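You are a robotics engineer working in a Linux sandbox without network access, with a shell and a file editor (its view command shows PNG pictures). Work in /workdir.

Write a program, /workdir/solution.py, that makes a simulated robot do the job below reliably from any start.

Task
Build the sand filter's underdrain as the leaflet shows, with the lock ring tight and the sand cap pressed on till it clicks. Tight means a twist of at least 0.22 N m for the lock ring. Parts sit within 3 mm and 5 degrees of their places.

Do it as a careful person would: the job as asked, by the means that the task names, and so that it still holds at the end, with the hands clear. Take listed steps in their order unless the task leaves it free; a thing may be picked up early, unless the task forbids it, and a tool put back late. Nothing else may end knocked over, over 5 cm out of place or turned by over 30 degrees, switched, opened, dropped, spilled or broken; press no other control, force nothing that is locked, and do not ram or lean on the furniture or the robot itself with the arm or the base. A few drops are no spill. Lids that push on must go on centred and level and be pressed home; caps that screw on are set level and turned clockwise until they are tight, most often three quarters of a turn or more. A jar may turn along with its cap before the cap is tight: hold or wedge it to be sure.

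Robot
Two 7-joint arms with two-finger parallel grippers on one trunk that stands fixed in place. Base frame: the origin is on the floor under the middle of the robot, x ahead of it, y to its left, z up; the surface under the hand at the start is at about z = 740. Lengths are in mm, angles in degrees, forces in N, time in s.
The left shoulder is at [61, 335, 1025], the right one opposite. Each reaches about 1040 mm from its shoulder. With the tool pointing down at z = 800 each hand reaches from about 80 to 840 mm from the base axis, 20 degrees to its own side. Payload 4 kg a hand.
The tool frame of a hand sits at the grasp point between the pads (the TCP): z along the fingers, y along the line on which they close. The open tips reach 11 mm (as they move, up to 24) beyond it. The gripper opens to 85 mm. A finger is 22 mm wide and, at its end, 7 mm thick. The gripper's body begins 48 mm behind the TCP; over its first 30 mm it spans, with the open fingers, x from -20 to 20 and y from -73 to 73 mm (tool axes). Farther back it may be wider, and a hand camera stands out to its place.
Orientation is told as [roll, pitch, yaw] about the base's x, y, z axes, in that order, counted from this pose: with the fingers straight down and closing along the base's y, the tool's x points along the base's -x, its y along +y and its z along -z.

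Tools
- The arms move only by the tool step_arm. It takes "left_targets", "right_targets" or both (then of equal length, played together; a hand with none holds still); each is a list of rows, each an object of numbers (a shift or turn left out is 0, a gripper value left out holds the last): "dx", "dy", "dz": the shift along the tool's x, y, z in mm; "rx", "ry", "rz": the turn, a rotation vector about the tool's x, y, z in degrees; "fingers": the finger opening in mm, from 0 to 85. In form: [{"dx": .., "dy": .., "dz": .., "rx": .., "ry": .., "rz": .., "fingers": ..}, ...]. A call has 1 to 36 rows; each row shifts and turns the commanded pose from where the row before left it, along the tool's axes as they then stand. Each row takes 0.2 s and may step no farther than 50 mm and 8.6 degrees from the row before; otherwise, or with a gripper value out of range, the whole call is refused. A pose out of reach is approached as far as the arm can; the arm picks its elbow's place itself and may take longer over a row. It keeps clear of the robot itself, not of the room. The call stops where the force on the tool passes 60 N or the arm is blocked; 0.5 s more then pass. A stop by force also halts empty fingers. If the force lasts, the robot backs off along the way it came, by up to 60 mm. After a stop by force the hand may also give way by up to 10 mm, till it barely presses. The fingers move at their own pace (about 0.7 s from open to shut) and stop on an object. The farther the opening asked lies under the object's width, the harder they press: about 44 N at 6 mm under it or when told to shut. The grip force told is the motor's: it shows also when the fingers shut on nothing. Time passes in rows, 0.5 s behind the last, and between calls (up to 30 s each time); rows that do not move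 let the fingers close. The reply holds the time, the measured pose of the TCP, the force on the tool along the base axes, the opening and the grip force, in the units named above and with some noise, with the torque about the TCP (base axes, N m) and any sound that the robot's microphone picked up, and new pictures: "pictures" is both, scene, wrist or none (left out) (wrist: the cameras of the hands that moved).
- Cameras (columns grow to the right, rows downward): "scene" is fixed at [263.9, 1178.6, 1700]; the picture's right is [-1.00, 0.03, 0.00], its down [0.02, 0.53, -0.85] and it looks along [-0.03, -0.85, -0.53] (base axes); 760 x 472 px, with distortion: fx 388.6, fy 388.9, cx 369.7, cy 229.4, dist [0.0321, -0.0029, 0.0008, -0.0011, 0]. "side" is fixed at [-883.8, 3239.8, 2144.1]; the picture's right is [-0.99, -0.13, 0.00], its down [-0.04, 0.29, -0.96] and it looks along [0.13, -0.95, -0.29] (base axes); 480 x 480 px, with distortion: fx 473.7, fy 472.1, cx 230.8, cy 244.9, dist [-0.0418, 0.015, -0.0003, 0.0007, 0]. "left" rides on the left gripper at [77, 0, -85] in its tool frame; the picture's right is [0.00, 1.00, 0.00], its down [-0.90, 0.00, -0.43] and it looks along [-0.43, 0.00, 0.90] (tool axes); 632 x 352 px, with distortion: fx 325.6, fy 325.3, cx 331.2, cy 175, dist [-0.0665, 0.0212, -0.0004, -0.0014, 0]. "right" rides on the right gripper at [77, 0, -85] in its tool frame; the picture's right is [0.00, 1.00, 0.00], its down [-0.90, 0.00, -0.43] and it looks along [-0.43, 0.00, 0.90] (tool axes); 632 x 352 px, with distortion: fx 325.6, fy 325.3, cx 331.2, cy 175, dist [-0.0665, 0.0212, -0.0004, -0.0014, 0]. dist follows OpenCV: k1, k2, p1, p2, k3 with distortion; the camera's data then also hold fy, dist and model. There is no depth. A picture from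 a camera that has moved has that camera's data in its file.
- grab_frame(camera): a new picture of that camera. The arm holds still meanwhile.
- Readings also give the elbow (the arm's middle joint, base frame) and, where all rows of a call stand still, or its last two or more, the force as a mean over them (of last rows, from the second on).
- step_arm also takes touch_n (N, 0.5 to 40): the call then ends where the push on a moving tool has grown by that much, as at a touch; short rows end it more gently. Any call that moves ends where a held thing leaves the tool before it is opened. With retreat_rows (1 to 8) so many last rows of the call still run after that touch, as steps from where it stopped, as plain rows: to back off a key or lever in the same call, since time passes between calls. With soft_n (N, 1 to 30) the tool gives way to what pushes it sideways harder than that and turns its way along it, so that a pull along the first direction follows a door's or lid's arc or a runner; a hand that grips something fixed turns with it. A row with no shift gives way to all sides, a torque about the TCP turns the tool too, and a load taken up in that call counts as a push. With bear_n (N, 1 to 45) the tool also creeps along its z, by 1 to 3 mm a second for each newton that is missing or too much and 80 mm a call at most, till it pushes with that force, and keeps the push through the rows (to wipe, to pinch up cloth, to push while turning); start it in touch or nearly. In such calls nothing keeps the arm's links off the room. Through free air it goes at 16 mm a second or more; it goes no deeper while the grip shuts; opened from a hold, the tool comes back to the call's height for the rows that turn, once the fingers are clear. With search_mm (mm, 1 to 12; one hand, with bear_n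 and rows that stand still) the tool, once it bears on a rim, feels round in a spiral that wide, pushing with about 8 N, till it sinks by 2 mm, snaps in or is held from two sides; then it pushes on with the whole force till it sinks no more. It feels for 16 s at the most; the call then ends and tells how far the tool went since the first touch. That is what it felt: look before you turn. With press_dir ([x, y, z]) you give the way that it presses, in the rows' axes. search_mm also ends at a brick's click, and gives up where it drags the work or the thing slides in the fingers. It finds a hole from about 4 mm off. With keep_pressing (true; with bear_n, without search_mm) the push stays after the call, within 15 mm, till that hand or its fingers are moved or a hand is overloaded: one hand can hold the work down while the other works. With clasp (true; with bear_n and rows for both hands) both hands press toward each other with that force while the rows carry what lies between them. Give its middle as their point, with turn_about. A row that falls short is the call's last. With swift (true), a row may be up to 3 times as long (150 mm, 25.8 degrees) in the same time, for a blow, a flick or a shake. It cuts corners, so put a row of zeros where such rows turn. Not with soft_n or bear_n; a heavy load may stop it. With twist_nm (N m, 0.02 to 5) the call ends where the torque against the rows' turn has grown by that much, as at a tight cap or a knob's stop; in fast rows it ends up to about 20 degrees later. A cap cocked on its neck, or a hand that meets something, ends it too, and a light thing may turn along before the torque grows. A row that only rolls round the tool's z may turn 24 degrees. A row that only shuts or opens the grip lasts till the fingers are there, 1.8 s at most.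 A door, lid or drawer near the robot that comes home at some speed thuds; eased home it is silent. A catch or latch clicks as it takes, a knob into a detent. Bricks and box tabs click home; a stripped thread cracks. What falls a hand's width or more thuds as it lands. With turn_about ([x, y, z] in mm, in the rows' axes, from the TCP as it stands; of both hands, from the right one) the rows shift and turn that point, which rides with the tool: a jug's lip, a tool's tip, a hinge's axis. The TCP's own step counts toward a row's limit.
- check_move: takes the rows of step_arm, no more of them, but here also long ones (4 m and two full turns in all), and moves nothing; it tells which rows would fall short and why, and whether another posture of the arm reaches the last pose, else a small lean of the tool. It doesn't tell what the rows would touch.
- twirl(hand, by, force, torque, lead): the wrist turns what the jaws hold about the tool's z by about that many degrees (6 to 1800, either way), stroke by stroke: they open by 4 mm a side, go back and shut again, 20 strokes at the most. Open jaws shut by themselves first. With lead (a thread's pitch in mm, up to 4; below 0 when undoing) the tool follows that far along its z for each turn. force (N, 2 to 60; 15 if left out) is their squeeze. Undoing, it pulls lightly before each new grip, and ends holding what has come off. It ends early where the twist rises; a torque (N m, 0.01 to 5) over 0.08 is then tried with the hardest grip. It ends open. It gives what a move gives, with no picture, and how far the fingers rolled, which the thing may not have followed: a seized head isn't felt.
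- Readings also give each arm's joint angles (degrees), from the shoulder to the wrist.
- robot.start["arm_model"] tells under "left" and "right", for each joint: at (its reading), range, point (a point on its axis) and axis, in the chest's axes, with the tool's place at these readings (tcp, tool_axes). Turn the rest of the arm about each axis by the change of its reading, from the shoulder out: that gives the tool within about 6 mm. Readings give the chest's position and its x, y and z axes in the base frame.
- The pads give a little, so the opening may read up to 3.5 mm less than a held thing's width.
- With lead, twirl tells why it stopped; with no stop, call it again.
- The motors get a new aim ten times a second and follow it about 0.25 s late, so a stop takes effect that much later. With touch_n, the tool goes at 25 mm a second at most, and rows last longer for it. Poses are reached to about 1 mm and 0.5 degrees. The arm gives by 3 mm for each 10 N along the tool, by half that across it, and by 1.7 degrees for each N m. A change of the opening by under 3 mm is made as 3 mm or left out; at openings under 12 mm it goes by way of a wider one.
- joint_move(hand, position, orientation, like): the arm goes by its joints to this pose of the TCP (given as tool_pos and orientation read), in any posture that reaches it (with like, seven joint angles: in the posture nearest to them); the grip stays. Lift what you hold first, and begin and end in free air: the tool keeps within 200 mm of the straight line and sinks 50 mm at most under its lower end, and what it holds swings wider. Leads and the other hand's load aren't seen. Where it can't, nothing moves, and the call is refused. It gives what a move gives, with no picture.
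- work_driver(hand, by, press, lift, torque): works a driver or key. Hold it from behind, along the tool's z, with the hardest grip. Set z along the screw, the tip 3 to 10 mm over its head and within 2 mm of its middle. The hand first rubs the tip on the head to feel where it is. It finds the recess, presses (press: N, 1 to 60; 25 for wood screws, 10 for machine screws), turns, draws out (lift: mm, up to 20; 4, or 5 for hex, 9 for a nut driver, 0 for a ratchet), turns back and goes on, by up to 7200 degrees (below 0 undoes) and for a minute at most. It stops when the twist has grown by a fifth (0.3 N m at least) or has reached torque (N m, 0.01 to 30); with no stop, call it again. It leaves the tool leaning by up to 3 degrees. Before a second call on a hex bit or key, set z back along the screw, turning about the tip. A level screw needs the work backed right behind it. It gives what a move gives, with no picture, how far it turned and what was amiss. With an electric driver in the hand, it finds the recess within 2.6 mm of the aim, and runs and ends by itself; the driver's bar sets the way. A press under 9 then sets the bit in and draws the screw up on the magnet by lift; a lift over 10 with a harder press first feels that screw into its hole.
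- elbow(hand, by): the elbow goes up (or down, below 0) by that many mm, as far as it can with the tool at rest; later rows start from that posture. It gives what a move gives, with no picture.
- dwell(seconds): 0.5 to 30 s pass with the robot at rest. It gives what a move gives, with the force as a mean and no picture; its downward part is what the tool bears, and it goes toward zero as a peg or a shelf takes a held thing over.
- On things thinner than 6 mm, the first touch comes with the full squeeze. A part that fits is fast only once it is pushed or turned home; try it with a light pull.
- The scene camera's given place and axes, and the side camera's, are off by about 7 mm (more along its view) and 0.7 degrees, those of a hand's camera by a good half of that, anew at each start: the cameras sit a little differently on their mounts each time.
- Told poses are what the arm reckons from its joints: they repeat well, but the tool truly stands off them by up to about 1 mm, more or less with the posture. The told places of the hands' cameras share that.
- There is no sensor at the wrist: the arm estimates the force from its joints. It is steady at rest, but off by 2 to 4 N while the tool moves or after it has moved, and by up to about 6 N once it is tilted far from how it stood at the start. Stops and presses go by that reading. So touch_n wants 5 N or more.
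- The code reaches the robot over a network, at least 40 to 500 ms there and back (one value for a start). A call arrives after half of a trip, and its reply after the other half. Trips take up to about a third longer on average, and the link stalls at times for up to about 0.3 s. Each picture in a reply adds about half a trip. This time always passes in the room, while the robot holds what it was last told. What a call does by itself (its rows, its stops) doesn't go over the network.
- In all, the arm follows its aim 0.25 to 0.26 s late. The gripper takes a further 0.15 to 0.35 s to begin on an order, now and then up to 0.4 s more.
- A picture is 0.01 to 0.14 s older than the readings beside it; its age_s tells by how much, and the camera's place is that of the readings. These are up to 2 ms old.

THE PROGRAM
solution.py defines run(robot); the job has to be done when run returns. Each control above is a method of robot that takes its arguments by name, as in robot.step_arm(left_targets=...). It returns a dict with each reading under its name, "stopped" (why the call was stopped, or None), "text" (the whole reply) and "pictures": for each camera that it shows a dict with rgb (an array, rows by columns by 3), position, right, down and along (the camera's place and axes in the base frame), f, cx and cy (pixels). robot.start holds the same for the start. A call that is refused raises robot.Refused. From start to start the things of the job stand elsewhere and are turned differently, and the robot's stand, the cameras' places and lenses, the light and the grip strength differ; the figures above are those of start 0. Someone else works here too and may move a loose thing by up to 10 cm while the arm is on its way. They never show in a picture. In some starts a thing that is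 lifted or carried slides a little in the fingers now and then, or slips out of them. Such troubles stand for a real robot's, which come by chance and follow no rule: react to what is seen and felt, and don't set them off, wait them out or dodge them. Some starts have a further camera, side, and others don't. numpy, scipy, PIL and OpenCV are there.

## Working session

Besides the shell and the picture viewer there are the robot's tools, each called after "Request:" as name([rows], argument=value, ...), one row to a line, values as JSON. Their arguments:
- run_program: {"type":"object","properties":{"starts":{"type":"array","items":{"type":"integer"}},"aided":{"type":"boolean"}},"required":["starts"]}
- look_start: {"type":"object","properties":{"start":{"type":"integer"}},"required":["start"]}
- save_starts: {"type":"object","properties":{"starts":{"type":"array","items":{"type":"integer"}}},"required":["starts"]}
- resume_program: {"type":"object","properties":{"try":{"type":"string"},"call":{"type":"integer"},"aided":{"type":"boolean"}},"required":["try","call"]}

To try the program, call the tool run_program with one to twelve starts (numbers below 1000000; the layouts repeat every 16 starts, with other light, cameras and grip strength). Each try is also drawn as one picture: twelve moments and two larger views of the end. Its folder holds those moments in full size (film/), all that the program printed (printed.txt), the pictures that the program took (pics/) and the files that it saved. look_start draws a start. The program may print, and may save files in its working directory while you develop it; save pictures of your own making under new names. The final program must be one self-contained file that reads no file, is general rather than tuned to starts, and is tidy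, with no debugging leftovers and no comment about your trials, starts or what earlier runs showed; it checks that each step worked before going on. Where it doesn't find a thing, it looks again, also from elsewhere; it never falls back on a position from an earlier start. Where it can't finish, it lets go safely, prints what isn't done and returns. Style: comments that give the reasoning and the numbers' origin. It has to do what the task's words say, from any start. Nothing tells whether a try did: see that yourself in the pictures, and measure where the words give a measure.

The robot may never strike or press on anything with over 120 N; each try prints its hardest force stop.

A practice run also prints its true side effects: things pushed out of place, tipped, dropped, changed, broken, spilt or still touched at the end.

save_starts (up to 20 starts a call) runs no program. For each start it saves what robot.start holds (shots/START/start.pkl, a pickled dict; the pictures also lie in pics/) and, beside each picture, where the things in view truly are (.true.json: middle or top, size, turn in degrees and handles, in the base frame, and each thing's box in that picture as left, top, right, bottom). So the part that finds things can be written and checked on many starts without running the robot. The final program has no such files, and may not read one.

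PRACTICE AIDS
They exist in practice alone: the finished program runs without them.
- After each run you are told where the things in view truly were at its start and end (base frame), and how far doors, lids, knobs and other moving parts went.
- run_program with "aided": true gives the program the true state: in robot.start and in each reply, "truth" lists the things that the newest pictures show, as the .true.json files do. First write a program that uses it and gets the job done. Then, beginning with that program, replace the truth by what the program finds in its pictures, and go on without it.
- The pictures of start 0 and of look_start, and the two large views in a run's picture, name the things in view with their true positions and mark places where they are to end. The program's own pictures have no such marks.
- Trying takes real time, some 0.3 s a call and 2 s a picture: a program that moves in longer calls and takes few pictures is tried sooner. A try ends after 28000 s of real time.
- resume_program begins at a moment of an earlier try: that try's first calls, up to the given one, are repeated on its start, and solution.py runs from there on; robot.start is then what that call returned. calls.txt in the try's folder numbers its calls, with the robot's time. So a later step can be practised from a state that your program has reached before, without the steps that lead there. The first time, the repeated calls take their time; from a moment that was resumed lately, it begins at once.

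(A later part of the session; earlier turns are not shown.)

```bash
cd /workdir; cat src/40_vision.py
```

```text
# ---------------------------------------------------------------------------
# Seeing. Only the hand cameras are used: the fixed ones may stand metres away.
# ---------------------------------------------------------------------------

# The hand camera's given place and axes (right, down, along) in the tool frame.
GIVEN_MOUNT = pose((77, 0, -85), turn(Y * -25.5) @ turn(Z * 90))


def tip_reach(opening):
    """How far the finger tips stand beyond the TCP: they swing on links 57 long (11 open, 24 shut)."""
    return np.sqrt(57.1 ** 2 - (opening / 2 - 4.9) ** 2) - 32.5


def finger_blocks(opening):
    """Corners of the convex blocks of both fingers that show in the hand's picture."""
    tip, y = tip_reach(opening), opening / 2
    blocks = [[(11, y, tip), (11, y + 7, tip), (11, y, tip - 38), (11, y + 7, tip - 38)],
              [(8, y + 7, tip - 6), (8, y + 13, tip - 6), (8, y + 7, tip - 38), (8, y + 15, tip - 38)],
              [(17, y + 1, tip - 37), (17, y + 14, tip - 37), (12, y + 34, tip - 45), (12, y + 45, -55), (20, y / 2, -55)]]
    return [np.array([(front * x, side * y, z) for x, y, z in block for front in (-1, 1)])
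            for block in blocks for side in (-1, 1)]


def colour_classes(rgb):
    """Each pixel's colour class, and the table's brightness.

    Light and colour cast differ, so colours are taken as log ratios to the teal table's.
    Each limit lies about midway between the two classes that it parts."""
    log = np.log(cv2.GaussianBlur(rgb, (0, 0), 0.9) + 6)
    red, blue, bright = log[..., 0] - log[..., 1], log[..., 2] - log[..., 1], log[..., 1]
    table = (red < -0.17) & (red > -0.55) & (np.abs(blue) < 0.14) & (bright > 4.1)
    base = (-0.36, -0.02, 4.75)
    if table.sum() > 3000:
        base = np.median(red[table]), np.median(blue[table]), np.percentile(bright[table], 60)
    red, blue, bright = red - base[0], blue - base[1], bright - base[2]
    classes = np.select(
        [(red < -0.3) & (bright > 0.15), blue > 0.25, (blue < -0.13) & (red < 0.03), (blue < -0.35) & (blue < -1.15 * red),
         (red > 0.55) & (blue < -0.4 * red), red > 0.6, (bright < -0.62) & (red > 0.12), bright < -1.05,
         (red > 0.18) & (blue > 0.022), red > 0.18],
        [HIDDEN, BLUE, GREEN, YELLOW, ORANGE, RED, BLACK, BLACK, GREY, WHITE], TEAL)      # the first is pool water
    return classes.astype(np.uint8), float(np.exp(base[2]))


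class Picture:
    """A hand camera's picture with the pose of the tool that carried it."""

    def __init__(self, data, tool, opening, mount):
        self.data, self.tool = data, tool
        self.lens = np.array([[data["f"], 0, data["cx"]], [0, data.get("fy", data["f"]), data["cy"]], [0, 0, 1]])
        self.dist = np.array(data.get("dist", np.zeros(5)), float)
        rgb = np.asarray(data["rgb"], np.float32)
        self.classes, brightness = colour_classes(rgb)
        self.rgb = cv2.GaussianBlur(rgb, (0, 0), 0.6) * (120 / brightness)
        self.height, self.width = self.classes.shape
        self.mount_at(mount)
        fingers = np.zeros_like(self.classes)
        for block in finger_blocks(opening):
            cv2.fillConvexPoly(fingers, cv2.convexHull(self.project(carry(tool, block)).astype(np.int32)), 1)
        # 4 mm of mounting error shifts the fingers by 11 px until the mount has been measured.
        margin = 27 if mount is GIVEN_MOUNT else 7
        self.classes[cv2.dilate(fingers, np.ones((margin, margin))) > 0] = HIDDEN

    def mount_at(self, mount):
        self.camera = self.tool @ mount
        self.eye = self.camera[:3, 3]

    def project(self, points):
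        local = (points - self.eye) @ self.camera[:3, :3]
        # The lens formula holds inside the picture only, so what lies far outside is pinned there.
        x, y = np.clip(local[..., :2] / np.maximum(local[..., 2:], 1.0), -2, 2).T
        k1, k2, p1, p2, k3 = self.dist
        rr = x * x + y * y
        gain = 1 + rr * (k1 + rr * (k2 + rr * k3))
        bent = np.array([x * gain + 2 * p1 * x * y + p2 * (rr + 2 * x * x),
                         y * gain + p1 * (rr + 2 * y * y) + 2 * p2 * x * y]).T
        return bent * np.diag(self.lens)[:2] + self.lens[:2, 2]

    def on_plane(self, pixels, point, normal=Z):
        """Where the rays through these pixels meet a plane."""
        flat = cv2.undistortPoints(np.array(pixels, float).reshape(-1, 1, 2), self.lens, self.dist)[:, 0]
        rays = np.column_stack([flat, np.ones(len(flat))]) @ self.camera[:3, :3].T
        return self.eye + rays * (np.dot(point - self.eye, normal) / (rays @ normal))[:, None]

    def class_at(self, pixels):
        u, v = np.round(pixels).astype(int).T
        inside = (u >= 2) & (v >= 2) & (u < self.width - 2) & (v < self.height - 2)
        return np.where(inside, self.classes[v * inside, u * inside], HIDDEN)

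    def scale(self, point):
        """Pixels per mm at this point."""
        return self.lens[0, 0] / max(np.dot(point - self.eye, self.camera[:3, 2]), 30.0)

    def stencil(self, kind, at):
        """The thing's silhouette as a small mask, and that mask's upper left corner."""
        pixels = self.project(carry(at, kind.mesh.points))
        corner = np.floor(pixels.min(0)).astype(int)
        mask = np.zeros((np.ceil(pixels.max(0)).astype(int) - corner + 1)[::-1], np.uint8)
        faces = kind.mesh.faces[kind.mesh.facing(carry(inverse(at), self.eye))]
        for face in ((pixels - corner) * 16).astype(np.int32)[faces]:
            cv2.fillConvexPoly(mask, face, 1, shift=4)
        return mask, corner

    def silhouette(self, kind, at):
        mask, corner = self.stencil(kind, at)
        return cut(mask, -corner, (self.height, self.width)) > 0

    def may_show(self, thing):
        return bool((self.class_at(self.project(thing.cloud[::5])) != HIDDEN).any())

    def edges(self, kind, at, reach, others=()):
        """Look for the thing's edges within reach pixels of where the pose puts them.

        For each edge point in view: the point, the pixels that it crosses its edge by per mm of
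        shift, how far off the picture's edge lies, that edge's weight, and whether it is a contour."""
        eye = carry(inverse(at), self.eye)
        spacing = max(1.5, 3 / self.scale(carry(at, kind.middle)))
        points, along, contour = kind.mesh.outline(eye, spacing)
        use = ~kind.mesh.hides(eye, points)
        total = max(np.sum(contour & use), 1)
        points, along = carry(at, points), along @ at[:3, :3].T
        pixels = self.project(points)
        across = (self.project(points + 0.05 * along) - pixels) @ [[0, 1], [-1, 0]]
        across /= np.maximum(np.linalg.norm(across, axis=1, keepdims=True), 1e-9)
        use &= self.class_at(pixels) != HIDDEN
        for other in others:
            near = use & (distance_to_line(other.middle, self.eye, points) < other.kind.size)
            if near.any():
                back = inverse(other.pose)
                use[near] = ~other.kind.mesh.hides(carry(back, self.eye), carry(back, points[near]), 1.5)
        points, pixels, across, contour = points[use], pixels[use], across[use], contour[use]
        if not use.any():
            return Edges(points, points, *np.zeros((2, 0)), contour, 0.0)
        steps = np.arange(-reach - 1, reach + 1.1, 0.5)
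        colours = 0
        for aside in (-1, 0, 1):                # three lines side by side, against the grain
            line = (pixels + aside * across @ [[0, 1], [-1, 0]])[:, None] + steps[:, None] * across[:, None]
            colours += cv2.remap(self.rgb, line.astype(np.float32), None, cv2.INTER_LINEAR,
                                 borderMode=cv2.BORDER_REPLICATE) / 3
        slope = np.linalg.norm(colours[:, 2:] - colours[:, :-2], axis=2)
        before, here, after, steps = slope[:, :-2], slope[:, 1:-1], slope[:, 2:], steps[2:-2]
        merit = np.minimum(here, 18) * np.exp(-(steps / reach) ** 2) * ((here > before) & (here >= after))
        best = np.arange(len(merit)), merit.argmax(1)
        bend = np.minimum(before[best] - 2 * here[best] + after[best], -1e-6)
        offset = steps[best[1]] + np.clip(0.25 * (before[best] - after[best]) / bend, -0.25, 0.25)
        # Grain alone makes slopes of up to 3 grey levels a pixel; a clear edge makes 10 or more.
        weight = np.clip((here[best] - 3) / 7, 0, 1) * (merit[best] > 0)
        gain = np.column_stack([np.sum((self.project(points + 0.05 * e) - pixels) * across, 1) / 0.05 for e in (X, Y, Z)])
        return Edges(points, gain, offset, weight, contour, contour.sum() / total)


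Edges = namedtuple("Edges", "points gain offset weight contour share")
# support: the part of the contour in view that lies on an edge; share: the part that is in view.
Fit = namedtuple("Fit", "pose support share")


def cut(image, corner, shape, fill=0):
    """A window of an image that may reach over its border."""
    shift = np.array([[1, 0, -corner[0]], [0, 1, -corner[1]]], float)
    return cv2.warpAffine(image, shift, (int(shape[1]), int(shape[0])), flags=cv2.INTER_NEAREST, borderValue=fill)


def distance_to_line(point, start, ends):
    rays = ends - start
    along = np.clip(rays @ (point - start) / np.sum(rays * rays, 1), 0, 1)
    return np.linalg.norm(start + along[:, None] * rays - point, axis=1)


def motion_gain(edges, frame):
    """Pixels of edge shift for each mm along and each degree about the axes of a frame."""
    gain, arm = edges.gain @ frame[:3, :3], carry(inverse(frame), edges.points)
    return np.hstack([gain, np.radians(np.cross(arm, gain))])


def moved(p, frame, motion):
    return frame @ pose(motion[:3], turn(motion[3:])) @ inverse(frame) @ p


def robust(edges, reach):
    """Weights that let stray edges count little."""
    return edges.weight * np.where(edges.contour, 1.0, 0.5) / (1 + (edges.offset / (0.3 * reach)) ** 2)


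# How far a fit may move a thing, as shifts and turns; 0 holds it.
ON_TABLE = (20, 20, 0, 0, 0, 20)
FREE = (10, 10, 10, 10, 10, 10)


def refine(pictures, kind, at, freedom=ON_TABLE, axes=np.eye(3), others=(), reaches=(4, 3, 2, 1.5, 1.5)):
    """Move a thing until its edges lie on the pictures' edges."""
    freedom, total = np.array(freedom, float), np.zeros(6)
    if not kind.period:                         # a round thing's turn about its axis doesn't show
        freedom[3:] *= np.abs(at[:3, 2] @ axes) < 0.97
    for reach in reaches:
        frame = pose(carry(at, kind.middle), axes)
        found = [picture.edges(kind, at, reach, others) for picture in pictures]
        gain = np.vstack([motion_gain(e, frame) for e in found]) * freedom
        offset = np.concatenate([e.offset for e in found])
        # Neighbouring edge points err together, so each counts as a fifth of a measurement.
        weight = np.concatenate([robust(e, reach) for e in found]) * 0.2
        step = np.linalg.solve(gain.T @ (gain * weight[:, None]) + np.eye(6), gain.T @ (weight * offset) - total)
        total += step
        at = moved(at, frame, step * freedom)
    return judge(pictures, kind, at, others)


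def judge(pictures, kind, at, others=()):
    """How well the pictures bear out this pose. An edge counts within 1 px or 0.5 mm."""
    hits, count, share = 0.0, 0, 0.0
    for picture in pictures:
        slack = max(1.0, 0.5 * picture.scale(carry(at, kind.middle)))
        e = picture.edges(kind, at, slack + 1, others)
        hits += np.sum(np.minimum(2 * e.weight, 1) * e.contour * (np.abs(e.offset) < slack))
        count += e.contour.sum()
        share = max(share, e.share)
    return Fit(at, hits / max(count, 1), share)


def evidence(picture, kind, taken=None):
    """What each pixel says for a thing covering it: its colour is for it, bare table against it."""
    votes = np.full(10, -0.3, np.float32)
    votes[TEAL], votes[HIDDEN] = -1, 0
    if kind.colour in (WHITE, GREY):
        votes[[WHITE, GREY, BLACK]] = 0.3, 0.3, 0       # these two hues lie close, and slots look black
    votes[kind.colour] = 1
    votes = votes[picture.classes]
    if kind is BASKET:                                  # the table shows between its slats
        votes = cv2.morphologyEx(votes, cv2.MORPH_CLOSE, np.ones((11, 11)))
    if taken is not None:
        votes[taken] = np.minimum(votes[taken], -0.1).clip(-0.3)
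    return votes


def slide(picture, kind, at, votes, window, normal=Z):
    """Shift a pose by up to window mm, square to normal, to where its silhouette gets the most votes."""
    middle = carry(at, kind.middle)
    mask, corner = picture.stencil(kind, at)
    pad = int(min(window * picture.scale(middle), 150)) + 1
    sums = cv2.matchTemplate(cut(votes, corner - pad, np.add(mask.shape, 2 * pad)), mask.astype(np.float32), cv2.TM_CCORR)
    v, u = np.indices(sums.shape) - pad
    best = np.argmax(sums - 0.02 * np.hypot(u, v))      # ties go to the smaller shift
    pixel = picture.project(middle[None]) + [u.flat[best], v.flat[best]]
    return sums.flat[best], shifted(at, picture.on_plane(pixel, middle, normal)[0] - middle)


def coverage(picture, kind, at, votes):
    """The votes under a silhouette: their sum, and their mean over what is in view."""
    under = picture.silhouette(kind, at) & (picture.classes != HIDDEN)
    total = float(votes[under].sum())
    return total, total / max(under.sum(), 1)


def explain(picture, kinds, blob, taken, table, others=()):
    """The kind and resting pose that best account for a patch of colour: (merit, kind, fit) or None."""
    v, u = np.nonzero(blob)
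    inner = np.argmin((u - u.mean()) ** 2 + (v - v.mean()) ** 2)
    pixel = (u.mean(), v.mean()) if len(kinds) == 1 else (u[inner], v[inner])
    trials = []
    for kind in kinds:
        votes = evidence(picture, kind, taken)
        for tilt in kind.tilts:
            lift = carry(kind.resting(np.zeros(3), tilt, 0), kind.middle)[2]
            place = picture.on_plane(pixel, Z * (table + lift))[0] - Z * lift
            if np.dot(place - picture.eye, picture.camera[:3, 2]) < 60 + lift:
                continue
            if tilt % 180:
                yaws = range(0, 360, 12 if kind.size > 45 else 30)
            else:
                yaws = range(0, max(kind.period, 1), 9)
            tried = [slide(picture, kind, kind.resting(place, tilt, yaw), votes, kind.size) for yaw in yaws]
            tried.sort(key=lambda t: -t[0])
            # The silhouette's shape changes with its place, so the best ones are slid once more.
            trials += [(*slide(picture, kind, at, votes, 8), kind, tilt, votes) for _, at in tried[:3]]
    trials.sort(key=lambda t: -t[0])
    best = None
    for total, at, kind, tilt, votes in trials[:7]:
        if total < max(0.6 * trials[0][0], 30):
            break
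        fit = refine([picture], kind, at, others=others)
        total, mean = coverage(picture, kind, fit.pose, votes)
        merit = total * fit.support * (1.0 if tilt == kind.tilts[0] else 0.85)
        if mean > 0.35 and fit.support > 0.55 and fit.share > 0.3 and (best is None or merit > best[0]):
            best = merit, kind, fit
    return best


def blobs(picture, colours, taken, table):
    """Unexplained patches of these colours, largest first. Plank joints and fringes are too thin to count."""
    mask = (np.isin(picture.classes, colours) & ~taken).astype(np.uint8)
    count, labels, stats, centres = cv2.connectedComponentsWithStats(cv2.morphologyEx(mask, cv2.MORPH_OPEN, np.ones((3, 3))))
    for i in np.argsort(-stats[1:, cv2.CC_STAT_AREA]) + 1:
        place = picture.on_plane(centres[i], Z * table)[0]
        if stats[i, cv2.CC_STAT_AREA] > max(40, 150 * picture.scale(place) ** 2):      # 150 mm2: a quarter of the cap
            yield labels == i


def grow(mask, pixels):
    return cv2.dilate(mask.astype(np.uint8), np.ones((2 * pixels + 1, 2 * pixels + 1))) > 0


def detect(picture, kinds, taken, table, others=()):
    """Things of these kinds that rest on the table outside the taken pixels: a list of (kind, fit)."""
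    found, taken, others = [], taken.copy(), list(others)
    for colours in ((RED,), (ORANGE,), (YELLOW,), (GREEN,), (BLUE,), (BLACK,), (WHITE, GREY)):
        matching = [kind for kind in kinds if kind.colour in colours]
        failed = np.zeros_like(taken)
        for _ in range(14 if matching else 0):
            blob = next(blobs(picture, colours, taken | failed, table), None)
            if blob is None:
                break
            best = explain(picture, matching, blob, taken, table, others)
            outline = None if best is None else grow(picture.silhouette(best[1], best[2].pose), 2)
            if best is None or not (outline & blob).any():
                failed |= blob
            if best is not None:
                found.append(best[1:])
                others.append(Thing(best[1], best[2].pose))
                taken |= outline
    return found


def off_table(picture):
    """Pixels beyond the table top, which is convex: floor and pool are no parts."""
    teal = cv2.morphologyEx((picture.classes == TEAL).astype(np.uint8), cv2.MORPH_OPEN, np.ones((7, 7)))
    top = np.zeros_like(teal)
    if teal.any():
        cv2.fillConvexPoly(top, cv2.convexHull(cv2.findNonZero(teal)), 1)
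    return top == 0
```

```bash
cd /workdir; cat src/50_arm.py src/60_world.py
```

```text
# ---------------------------------------------------------------------------
# The arms.
# ---------------------------------------------------------------------------

# From the arm model: upper arm 421 and forearm 314 long, the wrist 310 behind the TCP.
UPPER_ARM, FOREARM, HAND = 421.0, 314.0, 310.0
# Shoulder-to-wrist distances that keep the elbow about 5 degrees off its stop and 25 off straight.
NEAREST, FARTHEST = 262.0, 718.0


class Setback(Exception):
    """A step didn't work; it may work when tried again."""


def hand_boxes(opening):
    """Boxes (low and high corner, tool frame) round pads, links, body, wrist, camera, plug and wrist housing."""
    tip, y = tip_reach(opening), opening / 2
    links = min(y + 40, 74)
    return np.array([
        [(-11, y, tip - 38), (11, y + 13, tip)], [(-11, -y - 13, tip - 38), (11, -y, tip)],
        [(-20, -links, -95), (20, links, tip - 38)], [(-40, -40, -150), (40, 40, -80)],
        [(-48, -48, -HAND - 50), (48, 48, -150)], [(35, -17, -115), (97, 17, -78)],
        [(-60, -22, -120), (-35, 22, -80)], [(35, -48, -172), (84, 48, -128)]], float)


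def box_cloud(boxes, spacing=20):
    """Points throughout these boxes, their corners among them."""
    grids = [np.meshgrid(*(np.linspace(a, b, int((b - a) / spacing) + 2) for a, b in box.T)) for box in boxes]
    return np.vstack([np.stack(grid, -1).reshape(-1, 3) for grid in grids])


def gap_to_boxes(boxes, points):
    if not len(points):
        return np.inf
    outside = np.maximum(np.maximum(boxes[:, None, 0] - points, points - boxes[:, None, 1]), 0)
    return float(np.sqrt(np.min(np.sum(outside * outside, 2))))


def tool_axes(yaw, pitch=0.0, roll=0.0):
    """Tool pointing down, then leaning about its x (roll) and about its closing line (pitch)."""
    return turn(Z * yaw) @ turn(X * roll) @ turn(Y * pitch) @ DOWN


def lean_and_yaw(rotation):
    """An orientation as a yaw and the turn vector that then leans the tool from straight down."""
    lean = swing(-Z, rotation[:, 2])
    return turn_vector(lean), heading(-(lean.T @ rotation)[:, 0])


def backed(p, distance):
    return shifted(p, -distance * p[:3, 2])


def straight(start, end, step=45.0):
    """Poses along a straight line, within a row's limits."""
    change = inverse(start) @ end
    n = int(max(norm(change[:3, 3]) / step, norm(turn_vector(change[:3, :3])) / 8.4)) + 1
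    return [blend(start, end, (i + 1) / n) for i in range(n)]


class Arm:
    """One arm with its gripper and camera."""

    def __init__(self, robot, side):
        self.robot, self.side = robot, side
        self.sign = 1 if side == "left" else -1
        self.shoulder = np.add(robot.start["chest position"], robot.start["arm_model"][side]["point"][1])
        self.mount = GIVEN_MOUNT
        self.held, self.grip = None, None       # the thing in the fingers, and its pose in the tool frame
        self.bias = np.eye(4)                   # how far off that thing's pose a fit from so near lands
        self.sounds = []                        # what the microphone picked up in this arm's calls
        self.read(robot.start)
        self.aim = self.tool                    # rows count from the commanded pose, not the measured one

    def read(self, reply):
        self.reply = reply
        self.sounds += re.findall(r"heard[^\n]*", reply.get("text", ""))
        self.tool = pose(reply[self.side + "_tool_pos"], from_rpy(*reply[self.side + "_orientation"]))
        self.opening = reply[self.side + "_opening"]
        self.force = np.array(reply[self.side + "_force"])
        self.joints = reply[self.side + "_joint angles"]
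        self.elbow = np.array(reply[self.side + "_elbow"])
        if self.held is not None:
            self.held.pose = self.tool @ self.grip

    def call(self, control, **arguments):
        """A control that moves this arm in its own way."""
        self.read(getattr(self.robot, control)(hand=self.side, **arguments))
        self.aim = self.tool
        return self.reply

    def follow(self, poses, fingers=None, **options):
        """Move through the poses, one a row. Returns why the arm stopped early, or None."""
        for first in range(0, len(poses), 36):
            chunk, rows = [self.aim] + poses[first:first + 36], []
            for before, after in zip(chunk, chunk[1:]):
                step = inverse(before) @ after
                rows.append(dict(zip(("dx", "dy", "dz", "rx", "ry", "rz"),
                                     map(float, (*step[:3, 3], *turn_vector(step[:3, :3]))))))
                if fingers is not None:
                    rows[-1]["fingers"] = float(np.clip(fingers, 0, 85))
            self.read(self.robot.step_arm(**{self.side + "_targets": rows}, **options))
            # The tool rests within about 0.5 mm of the commanded pose, so each reading corrects the reckoning.
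            self.aim = blend(chunk[-1], self.tool, 0.6)
            if self.reply["stopped"] or "bear_n" in options or not self.is_at(chunk[-1], 3, 2):
                self.aim = self.tool
            if self.reply["stopped"]:
                return self.reply["stopped"]
        return None

    def is_at(self, p, distance, angle):
        off = inverse(p) @ self.tool
        return norm(off[:3, 3]) < distance and norm(turn_vector(off[:3, :3])) < angle

    def go(self, target, step=45.0, **options):
        return self.follow(straight(self.aim, target, step), **options)

    def nudge(self, shift, **options):
        """Shift the commanded pose, so that a correction made before is kept."""
        return self.go(shifted(self.aim, shift), **options)

    def roll(self, angle, step=24.0, lead=0.0, **options):
        """Turn about the tool's z, clockwise as seen from behind, and follow a thread of this lead."""
        turns = np.linspace(0, angle, int(abs(angle) / (step + 1e-6)) + 2)[1:]
        return self.follow([self.aim @ pose(Z * lead * a / 360, turn(Z * a)) for a in turns], **options)

    def room_to_roll(self, way):
        """How far the tool can roll this way (1 or -1) while the last joint stays 25 degrees off its end."""
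        return 150 - way * self.sign * self.joints[6]

    def settle(self, target, tolerance=0.4):
        """The joints stick by about 0.5 mm but read finely, so what is left over is moved again."""
        for _ in range(4):
            stop = self.go(target)
            error = target[:3, 3] - self.tool[:3, 3]
            log('     settle', error) #D
            if stop or norm(error * (1, 1, 0.5)) < tolerance:
                return stop
        return None

    def set_fingers(self, opening):
        """A row that only works the grip lasts till the fingers are there."""
        return self.follow([self.aim], fingers=opening)

    def hold(self, thing, at):
        """Note that a thing is held at about this pose. The pads keep its axis square to their closing line."""
        kind, grip = thing.kind, inverse(self.tool) @ at
        axis, middle = unit(grip[:3, 2] * (1, 0, 1)), carry(grip, kind.middle)
        if kind.period:
            axes = swing(grip[:3, 2], axis) @ grip[:3, :3]
        else:                                   # a round thing's y is taken along the tool's
            axes = np.column_stack([np.cross(Y, axis), Y, axis])
        middle[1] = kind.aside
        self.held, self.grip = thing, pose(middle - axes @ kind.middle, axes)
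        thing.pose = self.tool @ self.grip

    def look(self):
        data = self.robot.grab_frame(camera=self.side)["pictures"][self.side]
        return Picture(data, self.tool, self.opening, self.mount)

    def rest(self):
        """One still row, so that the arm has settled for a picture."""
        self.follow([self.aim])

    def wrist(self, p):
        return p[:3, 3] - HAND * p[:3, 2] - self.shoulder

    def forearm(self, p):
        """The forearm's direction at this pose, with the elbow up."""
        wrist = self.wrist(p)
        span, ahead = np.clip(norm(wrist), 120, UPPER_ARM + FOREARM - 1), unit(wrist)
        along = (UPPER_ARM ** 2 - FOREARM ** 2 + span ** 2) / (2 * span)
        elbow = along * ahead + np.sqrt(UPPER_ARM ** 2 - along ** 2) * unit(Z - ahead * ahead[2])
        return unit(wrist - elbow)

    def reaches(self, p, spare=0.0):
        """Within reach, with the wrist bent neither to its stop (117 degrees) nor straight."""
        return (NEAREST + spare <= norm(self.wrist(p)) <= FARTHEST - spare
                and 14 < angle_between(self.forearm(p), p[:3, 2]) < 108)

    def twist(self, p):
        """The last joint's angle at this pose, counted about the tool's z. It ends at 175 either way."""
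        bend_axis = np.cross(self.forearm(p), p[:3, 2])
        return heading(-(bend_axis @ p[:3, :3])[[1, 0]])

    def within_reach(self, p):
        """The pose, shifted level toward or away from the shoulder as far as reach demands."""
        wrist = self.wrist(p)
        out = norm(wrist[:2])
        low, high = (np.sqrt(max(limit ** 2 - wrist[2] ** 2, 0)) for limit in (NEAREST + 5, FARTHEST - 5))
        return shifted(p, (np.clip(out, low, high) - out) * level(heading(wrist)))

    def sweep(self, start, end, other_way=False):
        """Poses from start (where the arm is now) to end, turning the way that the last joint has room for."""
        (lean_a, yaw_a), (lean_b, yaw_b) = lean_and_yaw(start[:3, :3]), lean_and_yaw(end[:3, :3])
        now, then = self.sign * self.joints[6], self.twist(end)
        if abs(then) > 168 and now * then < 0:          # the elbow can lend the last few degrees
            then -= 360 * np.sign(then)
        unwind = now - then + wrap(heading(self.wrist(end)) - heading(self.wrist(start)))
        spin = unwind + wrap(yaw_b - yaw_a - unwind)
        if other_way:
            spin -= 360 * np.sign(spin)
        shift = end[:3, 3] - start[:3, 3]
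        n = int(max(norm(shift) / 40, (abs(spin) + norm(lean_b - lean_a)) / 8.2)) + 1
        poses = [pose(start[:3, 3] + t * shift, turn(lean_a + t * (lean_b - lean_a)) @ tool_axes(yaw_a + t * spin))
                 for t in np.arange(1, n + 1) / n]
        between = [start] + [self.within_reach(p) for p in poses[:-1]] + [end]
        return [q for a, b in zip(between, between[1:]) for q in straight(a, b, 49)]

    def route(self, target, height, other_way=False):
        """Up to a height, across, and down to the target."""
        above = [self.within_reach(shifted(p, Z * (height - p[2, 3]))) if p[2, 3] < height - 1 else p
                 for p in (self.aim, target)]
        up = straight(self.aim, above[0]) if above[0] is not self.aim else []
        down = straight(above[1], target) if above[1] is not target else []
        return up + self.sweep(*above, other_way) + down

    def raise_elbow(self):
        """The arm keeps whatever posture it drifts into, so the elbow is put back up now and then."""
        best = (self.wrist(self.tool) - FOREARM * self.forearm(self.tool) + self.shoulder)[2]
        if self.elbow[2] < best - 45:
            self.call("elbow", by=float(best - self.elbow[2]))


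# ---------------------------------------------------------------------------
# What lies where.
# ---------------------------------------------------------------------------

class World:
    """The table and the things on it, kept up to date from every picture."""

    def __init__(self):
        self.table = 740.0                      # as the task gives it; measured with the cameras' mounts
        self.border = None                      # outline of the table top, as far as seen
        self.things = []

    def all(self, kind):
        return [t for t in self.things if t.kind is kind]

    def one(self, kind):
        return next(iter(self.all(kind)), None)

    def missing(self):
        return [kind for kind in PARTS + (HOLDER,)
                if sum(not t.doubt for t in self.all(kind)) < (8 if kind is LATERAL else 1)]

    def room_on_table(self, point):
        return cv2.pointPolygonTest(self.border, (float(point[0]), float(point[1])), True)

    def map_table(self, pictures):
        """The table top is the convex hull of all that shows its colour."""
        points = [] if self.border is None else [self.border]
        for picture in pictures:
            teal = cv2.morphologyEx((picture.classes == TEAL).astype(np.uint8), cv2.MORPH_OPEN, np.ones((15, 15)))
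            if teal.any():
                corners = cv2.convexHull(cv2.findNonZero(teal))[:, 0]
                points.append(picture.on_plane(corners, Z * self.table)[:, :2].astype(np.float32))
        if not points:
            raise Setback("the table isn't in view")
        self.border = cv2.convexHull(np.vstack(points))[:, 0]

    def map_leaflet(self, pictures):
        """Search for the board as a white area with bare table before it and to both its sides."""
        best, spans = np.array([800.0, 0.0, 0.0]), ((280, 20), (360, 30), (30, 5))
        for margin in (24, 6):
            ups, sides = np.array([0.1, 0.2, 0.3, 0.45])[:, None] * (139, 0, 263), np.linspace(-185, 185, 12)[:, None] * Y
            inside = np.vstack([sides + margin * unit((139, 0, 263)), ups + Y * (210 - margin), ups - Y * (210 - margin)])
            outside = np.vstack([sides - X * margin, ups + Y * (210 + margin), ups - Y * (210 + margin)])
            grid = np.stack(np.meshgrid(*[np.arange(-s, s + 0.1, d) for s, d in spans]), -1).reshape(-1, 3) + best
            score = np.zeros(len(grid))
            for yaw in np.unique(grid[:, 2]):
                rows = grid[:, 2] == yaw
                origins = np.column_stack([grid[rows, :2], np.full(rows.sum(), self.table)])[:, None]
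                for picture in pictures:
                    a, b = (picture.class_at(picture.project((origins + points @ turn(Z * yaw).T).reshape(-1, 3)))
                            .reshape(rows.sum(), -1) for points in (inside, outside))
                    score[rows] += np.sum(((a == WHITE) & (b == TEAL)) - 1.0 * (a == TEAL), 1)
            best, spans = grid[score.argmax()], ((32, 4), (40, 5), (6, 1))
        self.things = [t for t in self.things if t.kind is not LEAFLET]
        if score.max() > 12:
            self.things.append(Thing(LEAFLET, pose((*best[:2], self.table), turn(Z * best[2]))))

    def others(self, thing):
        return [t for t in self.things if t is not thing and not t.doubt]

    def track(self, picture, thing, window=6.0, taken=None):
        """Refit a resting thing near its last pose. Returns the fit and the mean vote under it."""
        votes, others = evidence(picture, thing.kind, taken), self.others(thing)
        fit = refine([picture], thing.kind, thing.pose, others=others, reaches=(3, 2, 1.5, 1.5))
        if fit.support < 0.85:
            start = slide(picture, thing.kind, thing.pose, votes, window)[1]
            fit = max(fit, refine([picture], thing.kind, start, others=others), key=lambda f: f.support)
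        return fit, coverage(picture, thing.kind, fit.pose, votes)[1]

    def observe(self, picture, skip=()):
        """Bring the map in line with a picture. Returns the things that it bears out."""
        taken, confirmed = off_table(picture), []
        for thing in self.things:
            if thing.doubt or not picture.may_show(thing):
                continue
            if thing.kind is not LEAFLET and not thing.built_in and thing not in skip:
                fit, vote = self.track(picture, thing)
                if fit.support > 0.65 and fit.share > 0.3 and vote > 0.2:
                    confirmed.append(thing)
                    if fit.share > 0.55:
                        thing.pose = fit.pose
                elif fit.share > 0.3 and (vote < -0.2 or fit.share > 0.7 and fit.support < 0.55):
                    thing.doubt = 100.0         # it is gone from there, by 10 cm at most if someone moved it
                    continue
            taken |= grow(picture.silhouette(thing.kind, thing.pose), 8 if thing.kind is LEAFLET else 3)
        unsure = [t for t in self.things if t not in confirmed and not t.built_in and t not in skip]
        kinds = [kind for kind in PARTS + (HOLDER,) if kind in self.missing() or any(t.kind is kind for t in unsure)]
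        for kind, fit in detect(picture, kinds, taken, self.table, self.others(None)):
            found = Thing(kind, fit.pose)
            if fit.support < 0.7 or fit.share < 0.55 or self.room_on_table(found.middle) < 0:
                continue
            # It is a thing that was missed at its place, else a new one, else one that has moved unseen.
            same = sorted((t for t in unsure if t.kind is kind), key=lambda t: (not t.doubt, norm(t.middle - found.middle)))
            near = [t for t in same if norm(t.middle - found.middle) < (25 if not t.doubt else 130)]
            if not near and len(self.all(kind)) < (8 if kind is LATERAL else 1):
                self.things.append(found)
                confirmed.append(found)
            elif same:
                thing = (near + same)[0]
                thing.pose, thing.doubt = fit.pose, 0.0
                unsure.remove(thing)
                confirmed.append(thing)
        return confirmed

    def calibrate(self, arm, pictures):
        """Find the mount, and the table's height, at which the things keep their places in all these pictures."""
        things = [t for t in self.others(None) if t.kind in PARTS and t.kind is not PIPE]
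        motion, errors = np.zeros(6), [np.inf]
        for window in (14, 4):
            sightings = []
            for picture in pictures:
                for i, thing in enumerate(things):
                    if picture.may_show(thing):
                        fit, vote = self.track(picture, thing, window)
                        if fit.support > 0.7 and fit.share > 0.7 and vote > 0.3:
                            sightings.append((picture, i, picture.project(carry(fit.pose, [thing.kind.middle]))[0]))
            if len(sightings) < 12:
                return False
            middles = np.array([t.middle for t in things])

            def misfit(x):
                mount = moved(GIVEN_MOUNT, GIVEN_MOUNT, x[:6])
                places = middles + np.column_stack([x[7:].reshape(-1, 2), np.full(len(things), x[6])])
                for picture in pictures:
                    picture.mount_at(mount)
                pixels = np.concatenate([p.project(places[i:i + 1])[0] - pixel for p, i, pixel in sightings])
                # The task gives the mount's error as about 4 mm and 0.4 degrees; a sighting is good to 0.5 px.
                return np.concatenate([pixels / 0.5, x[:3] / 8, x[3:6] / 0.8, x[6:] / 30])

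            x = least_squares(misfit, np.concatenate([motion, np.zeros(1 + 2 * len(things))]), loss="soft_l1").x
            errors, motion = np.abs(misfit(x)[:2 * len(sightings)]) * 0.5, x[:6]
            for thing, shift in zip(things, x[7:].reshape(-1, 2)):
                thing.pose = shifted(thing.pose, (*shift, 0))
            self.set_table(self.table + x[6])
        arm.mount, arm.table = moved(GIVEN_MOUNT, GIVEN_MOUNT, motion), self.table
        return np.median(errors) < 0.8

    def set_table(self, height):
        for thing in self.things:
            thing.pose = shifted(thing.pose, Z * (height - self.table))
        self.table = height

    def obstacles(self, but=()):
        """Points on all things; one that has gone astray blocks the whole patch where it may be."""
        clouds = [np.zeros((0, 3))]
        for thing in self.things:
            if thing not in but:
                clouds.append(thing.cloud)
                if thing.doubt and thing.kind is PIPE:
                    clouds += [thing.cloud[::20] + r * level(a) for r in (50, 100) for a in range(0, 360, 20)]
        return np.vstack(clouds)


def clearance(arm, p, opening, points, limit=40.0):
    """The least distance from the hand at pose p, and from what it holds, to these points."""
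    boxes = hand_boxes(opening)
    local = carry(inverse(p), points)
    local = local[(np.abs(local[:, :2]).max(1) < 100 + limit) & (local[:, 2] < boxes[0, 1, 2] + limit)]
    gap = gap_to_boxes(boxes, local)
    if arm.held is not None:
        gap = min(gap, thing_clearance(arm.held.kind, p @ arm.grip, points, limit))
    return min(gap, limit)


def thing_clearance(kind, at, points, limit=40.0):
    """The least distance from the cylinder round a thing to these points."""
    local = carry(inverse(at), points) - kind.middle
    out = np.maximum(np.hypot(local[:, 0], local[:, 1]) - kind.radius, 0)
    beyond = np.maximum(np.abs(local[:, 2]) - kind.length / 2, 0)
    return float(np.hypot(out, beyond).min(initial=limit))
```

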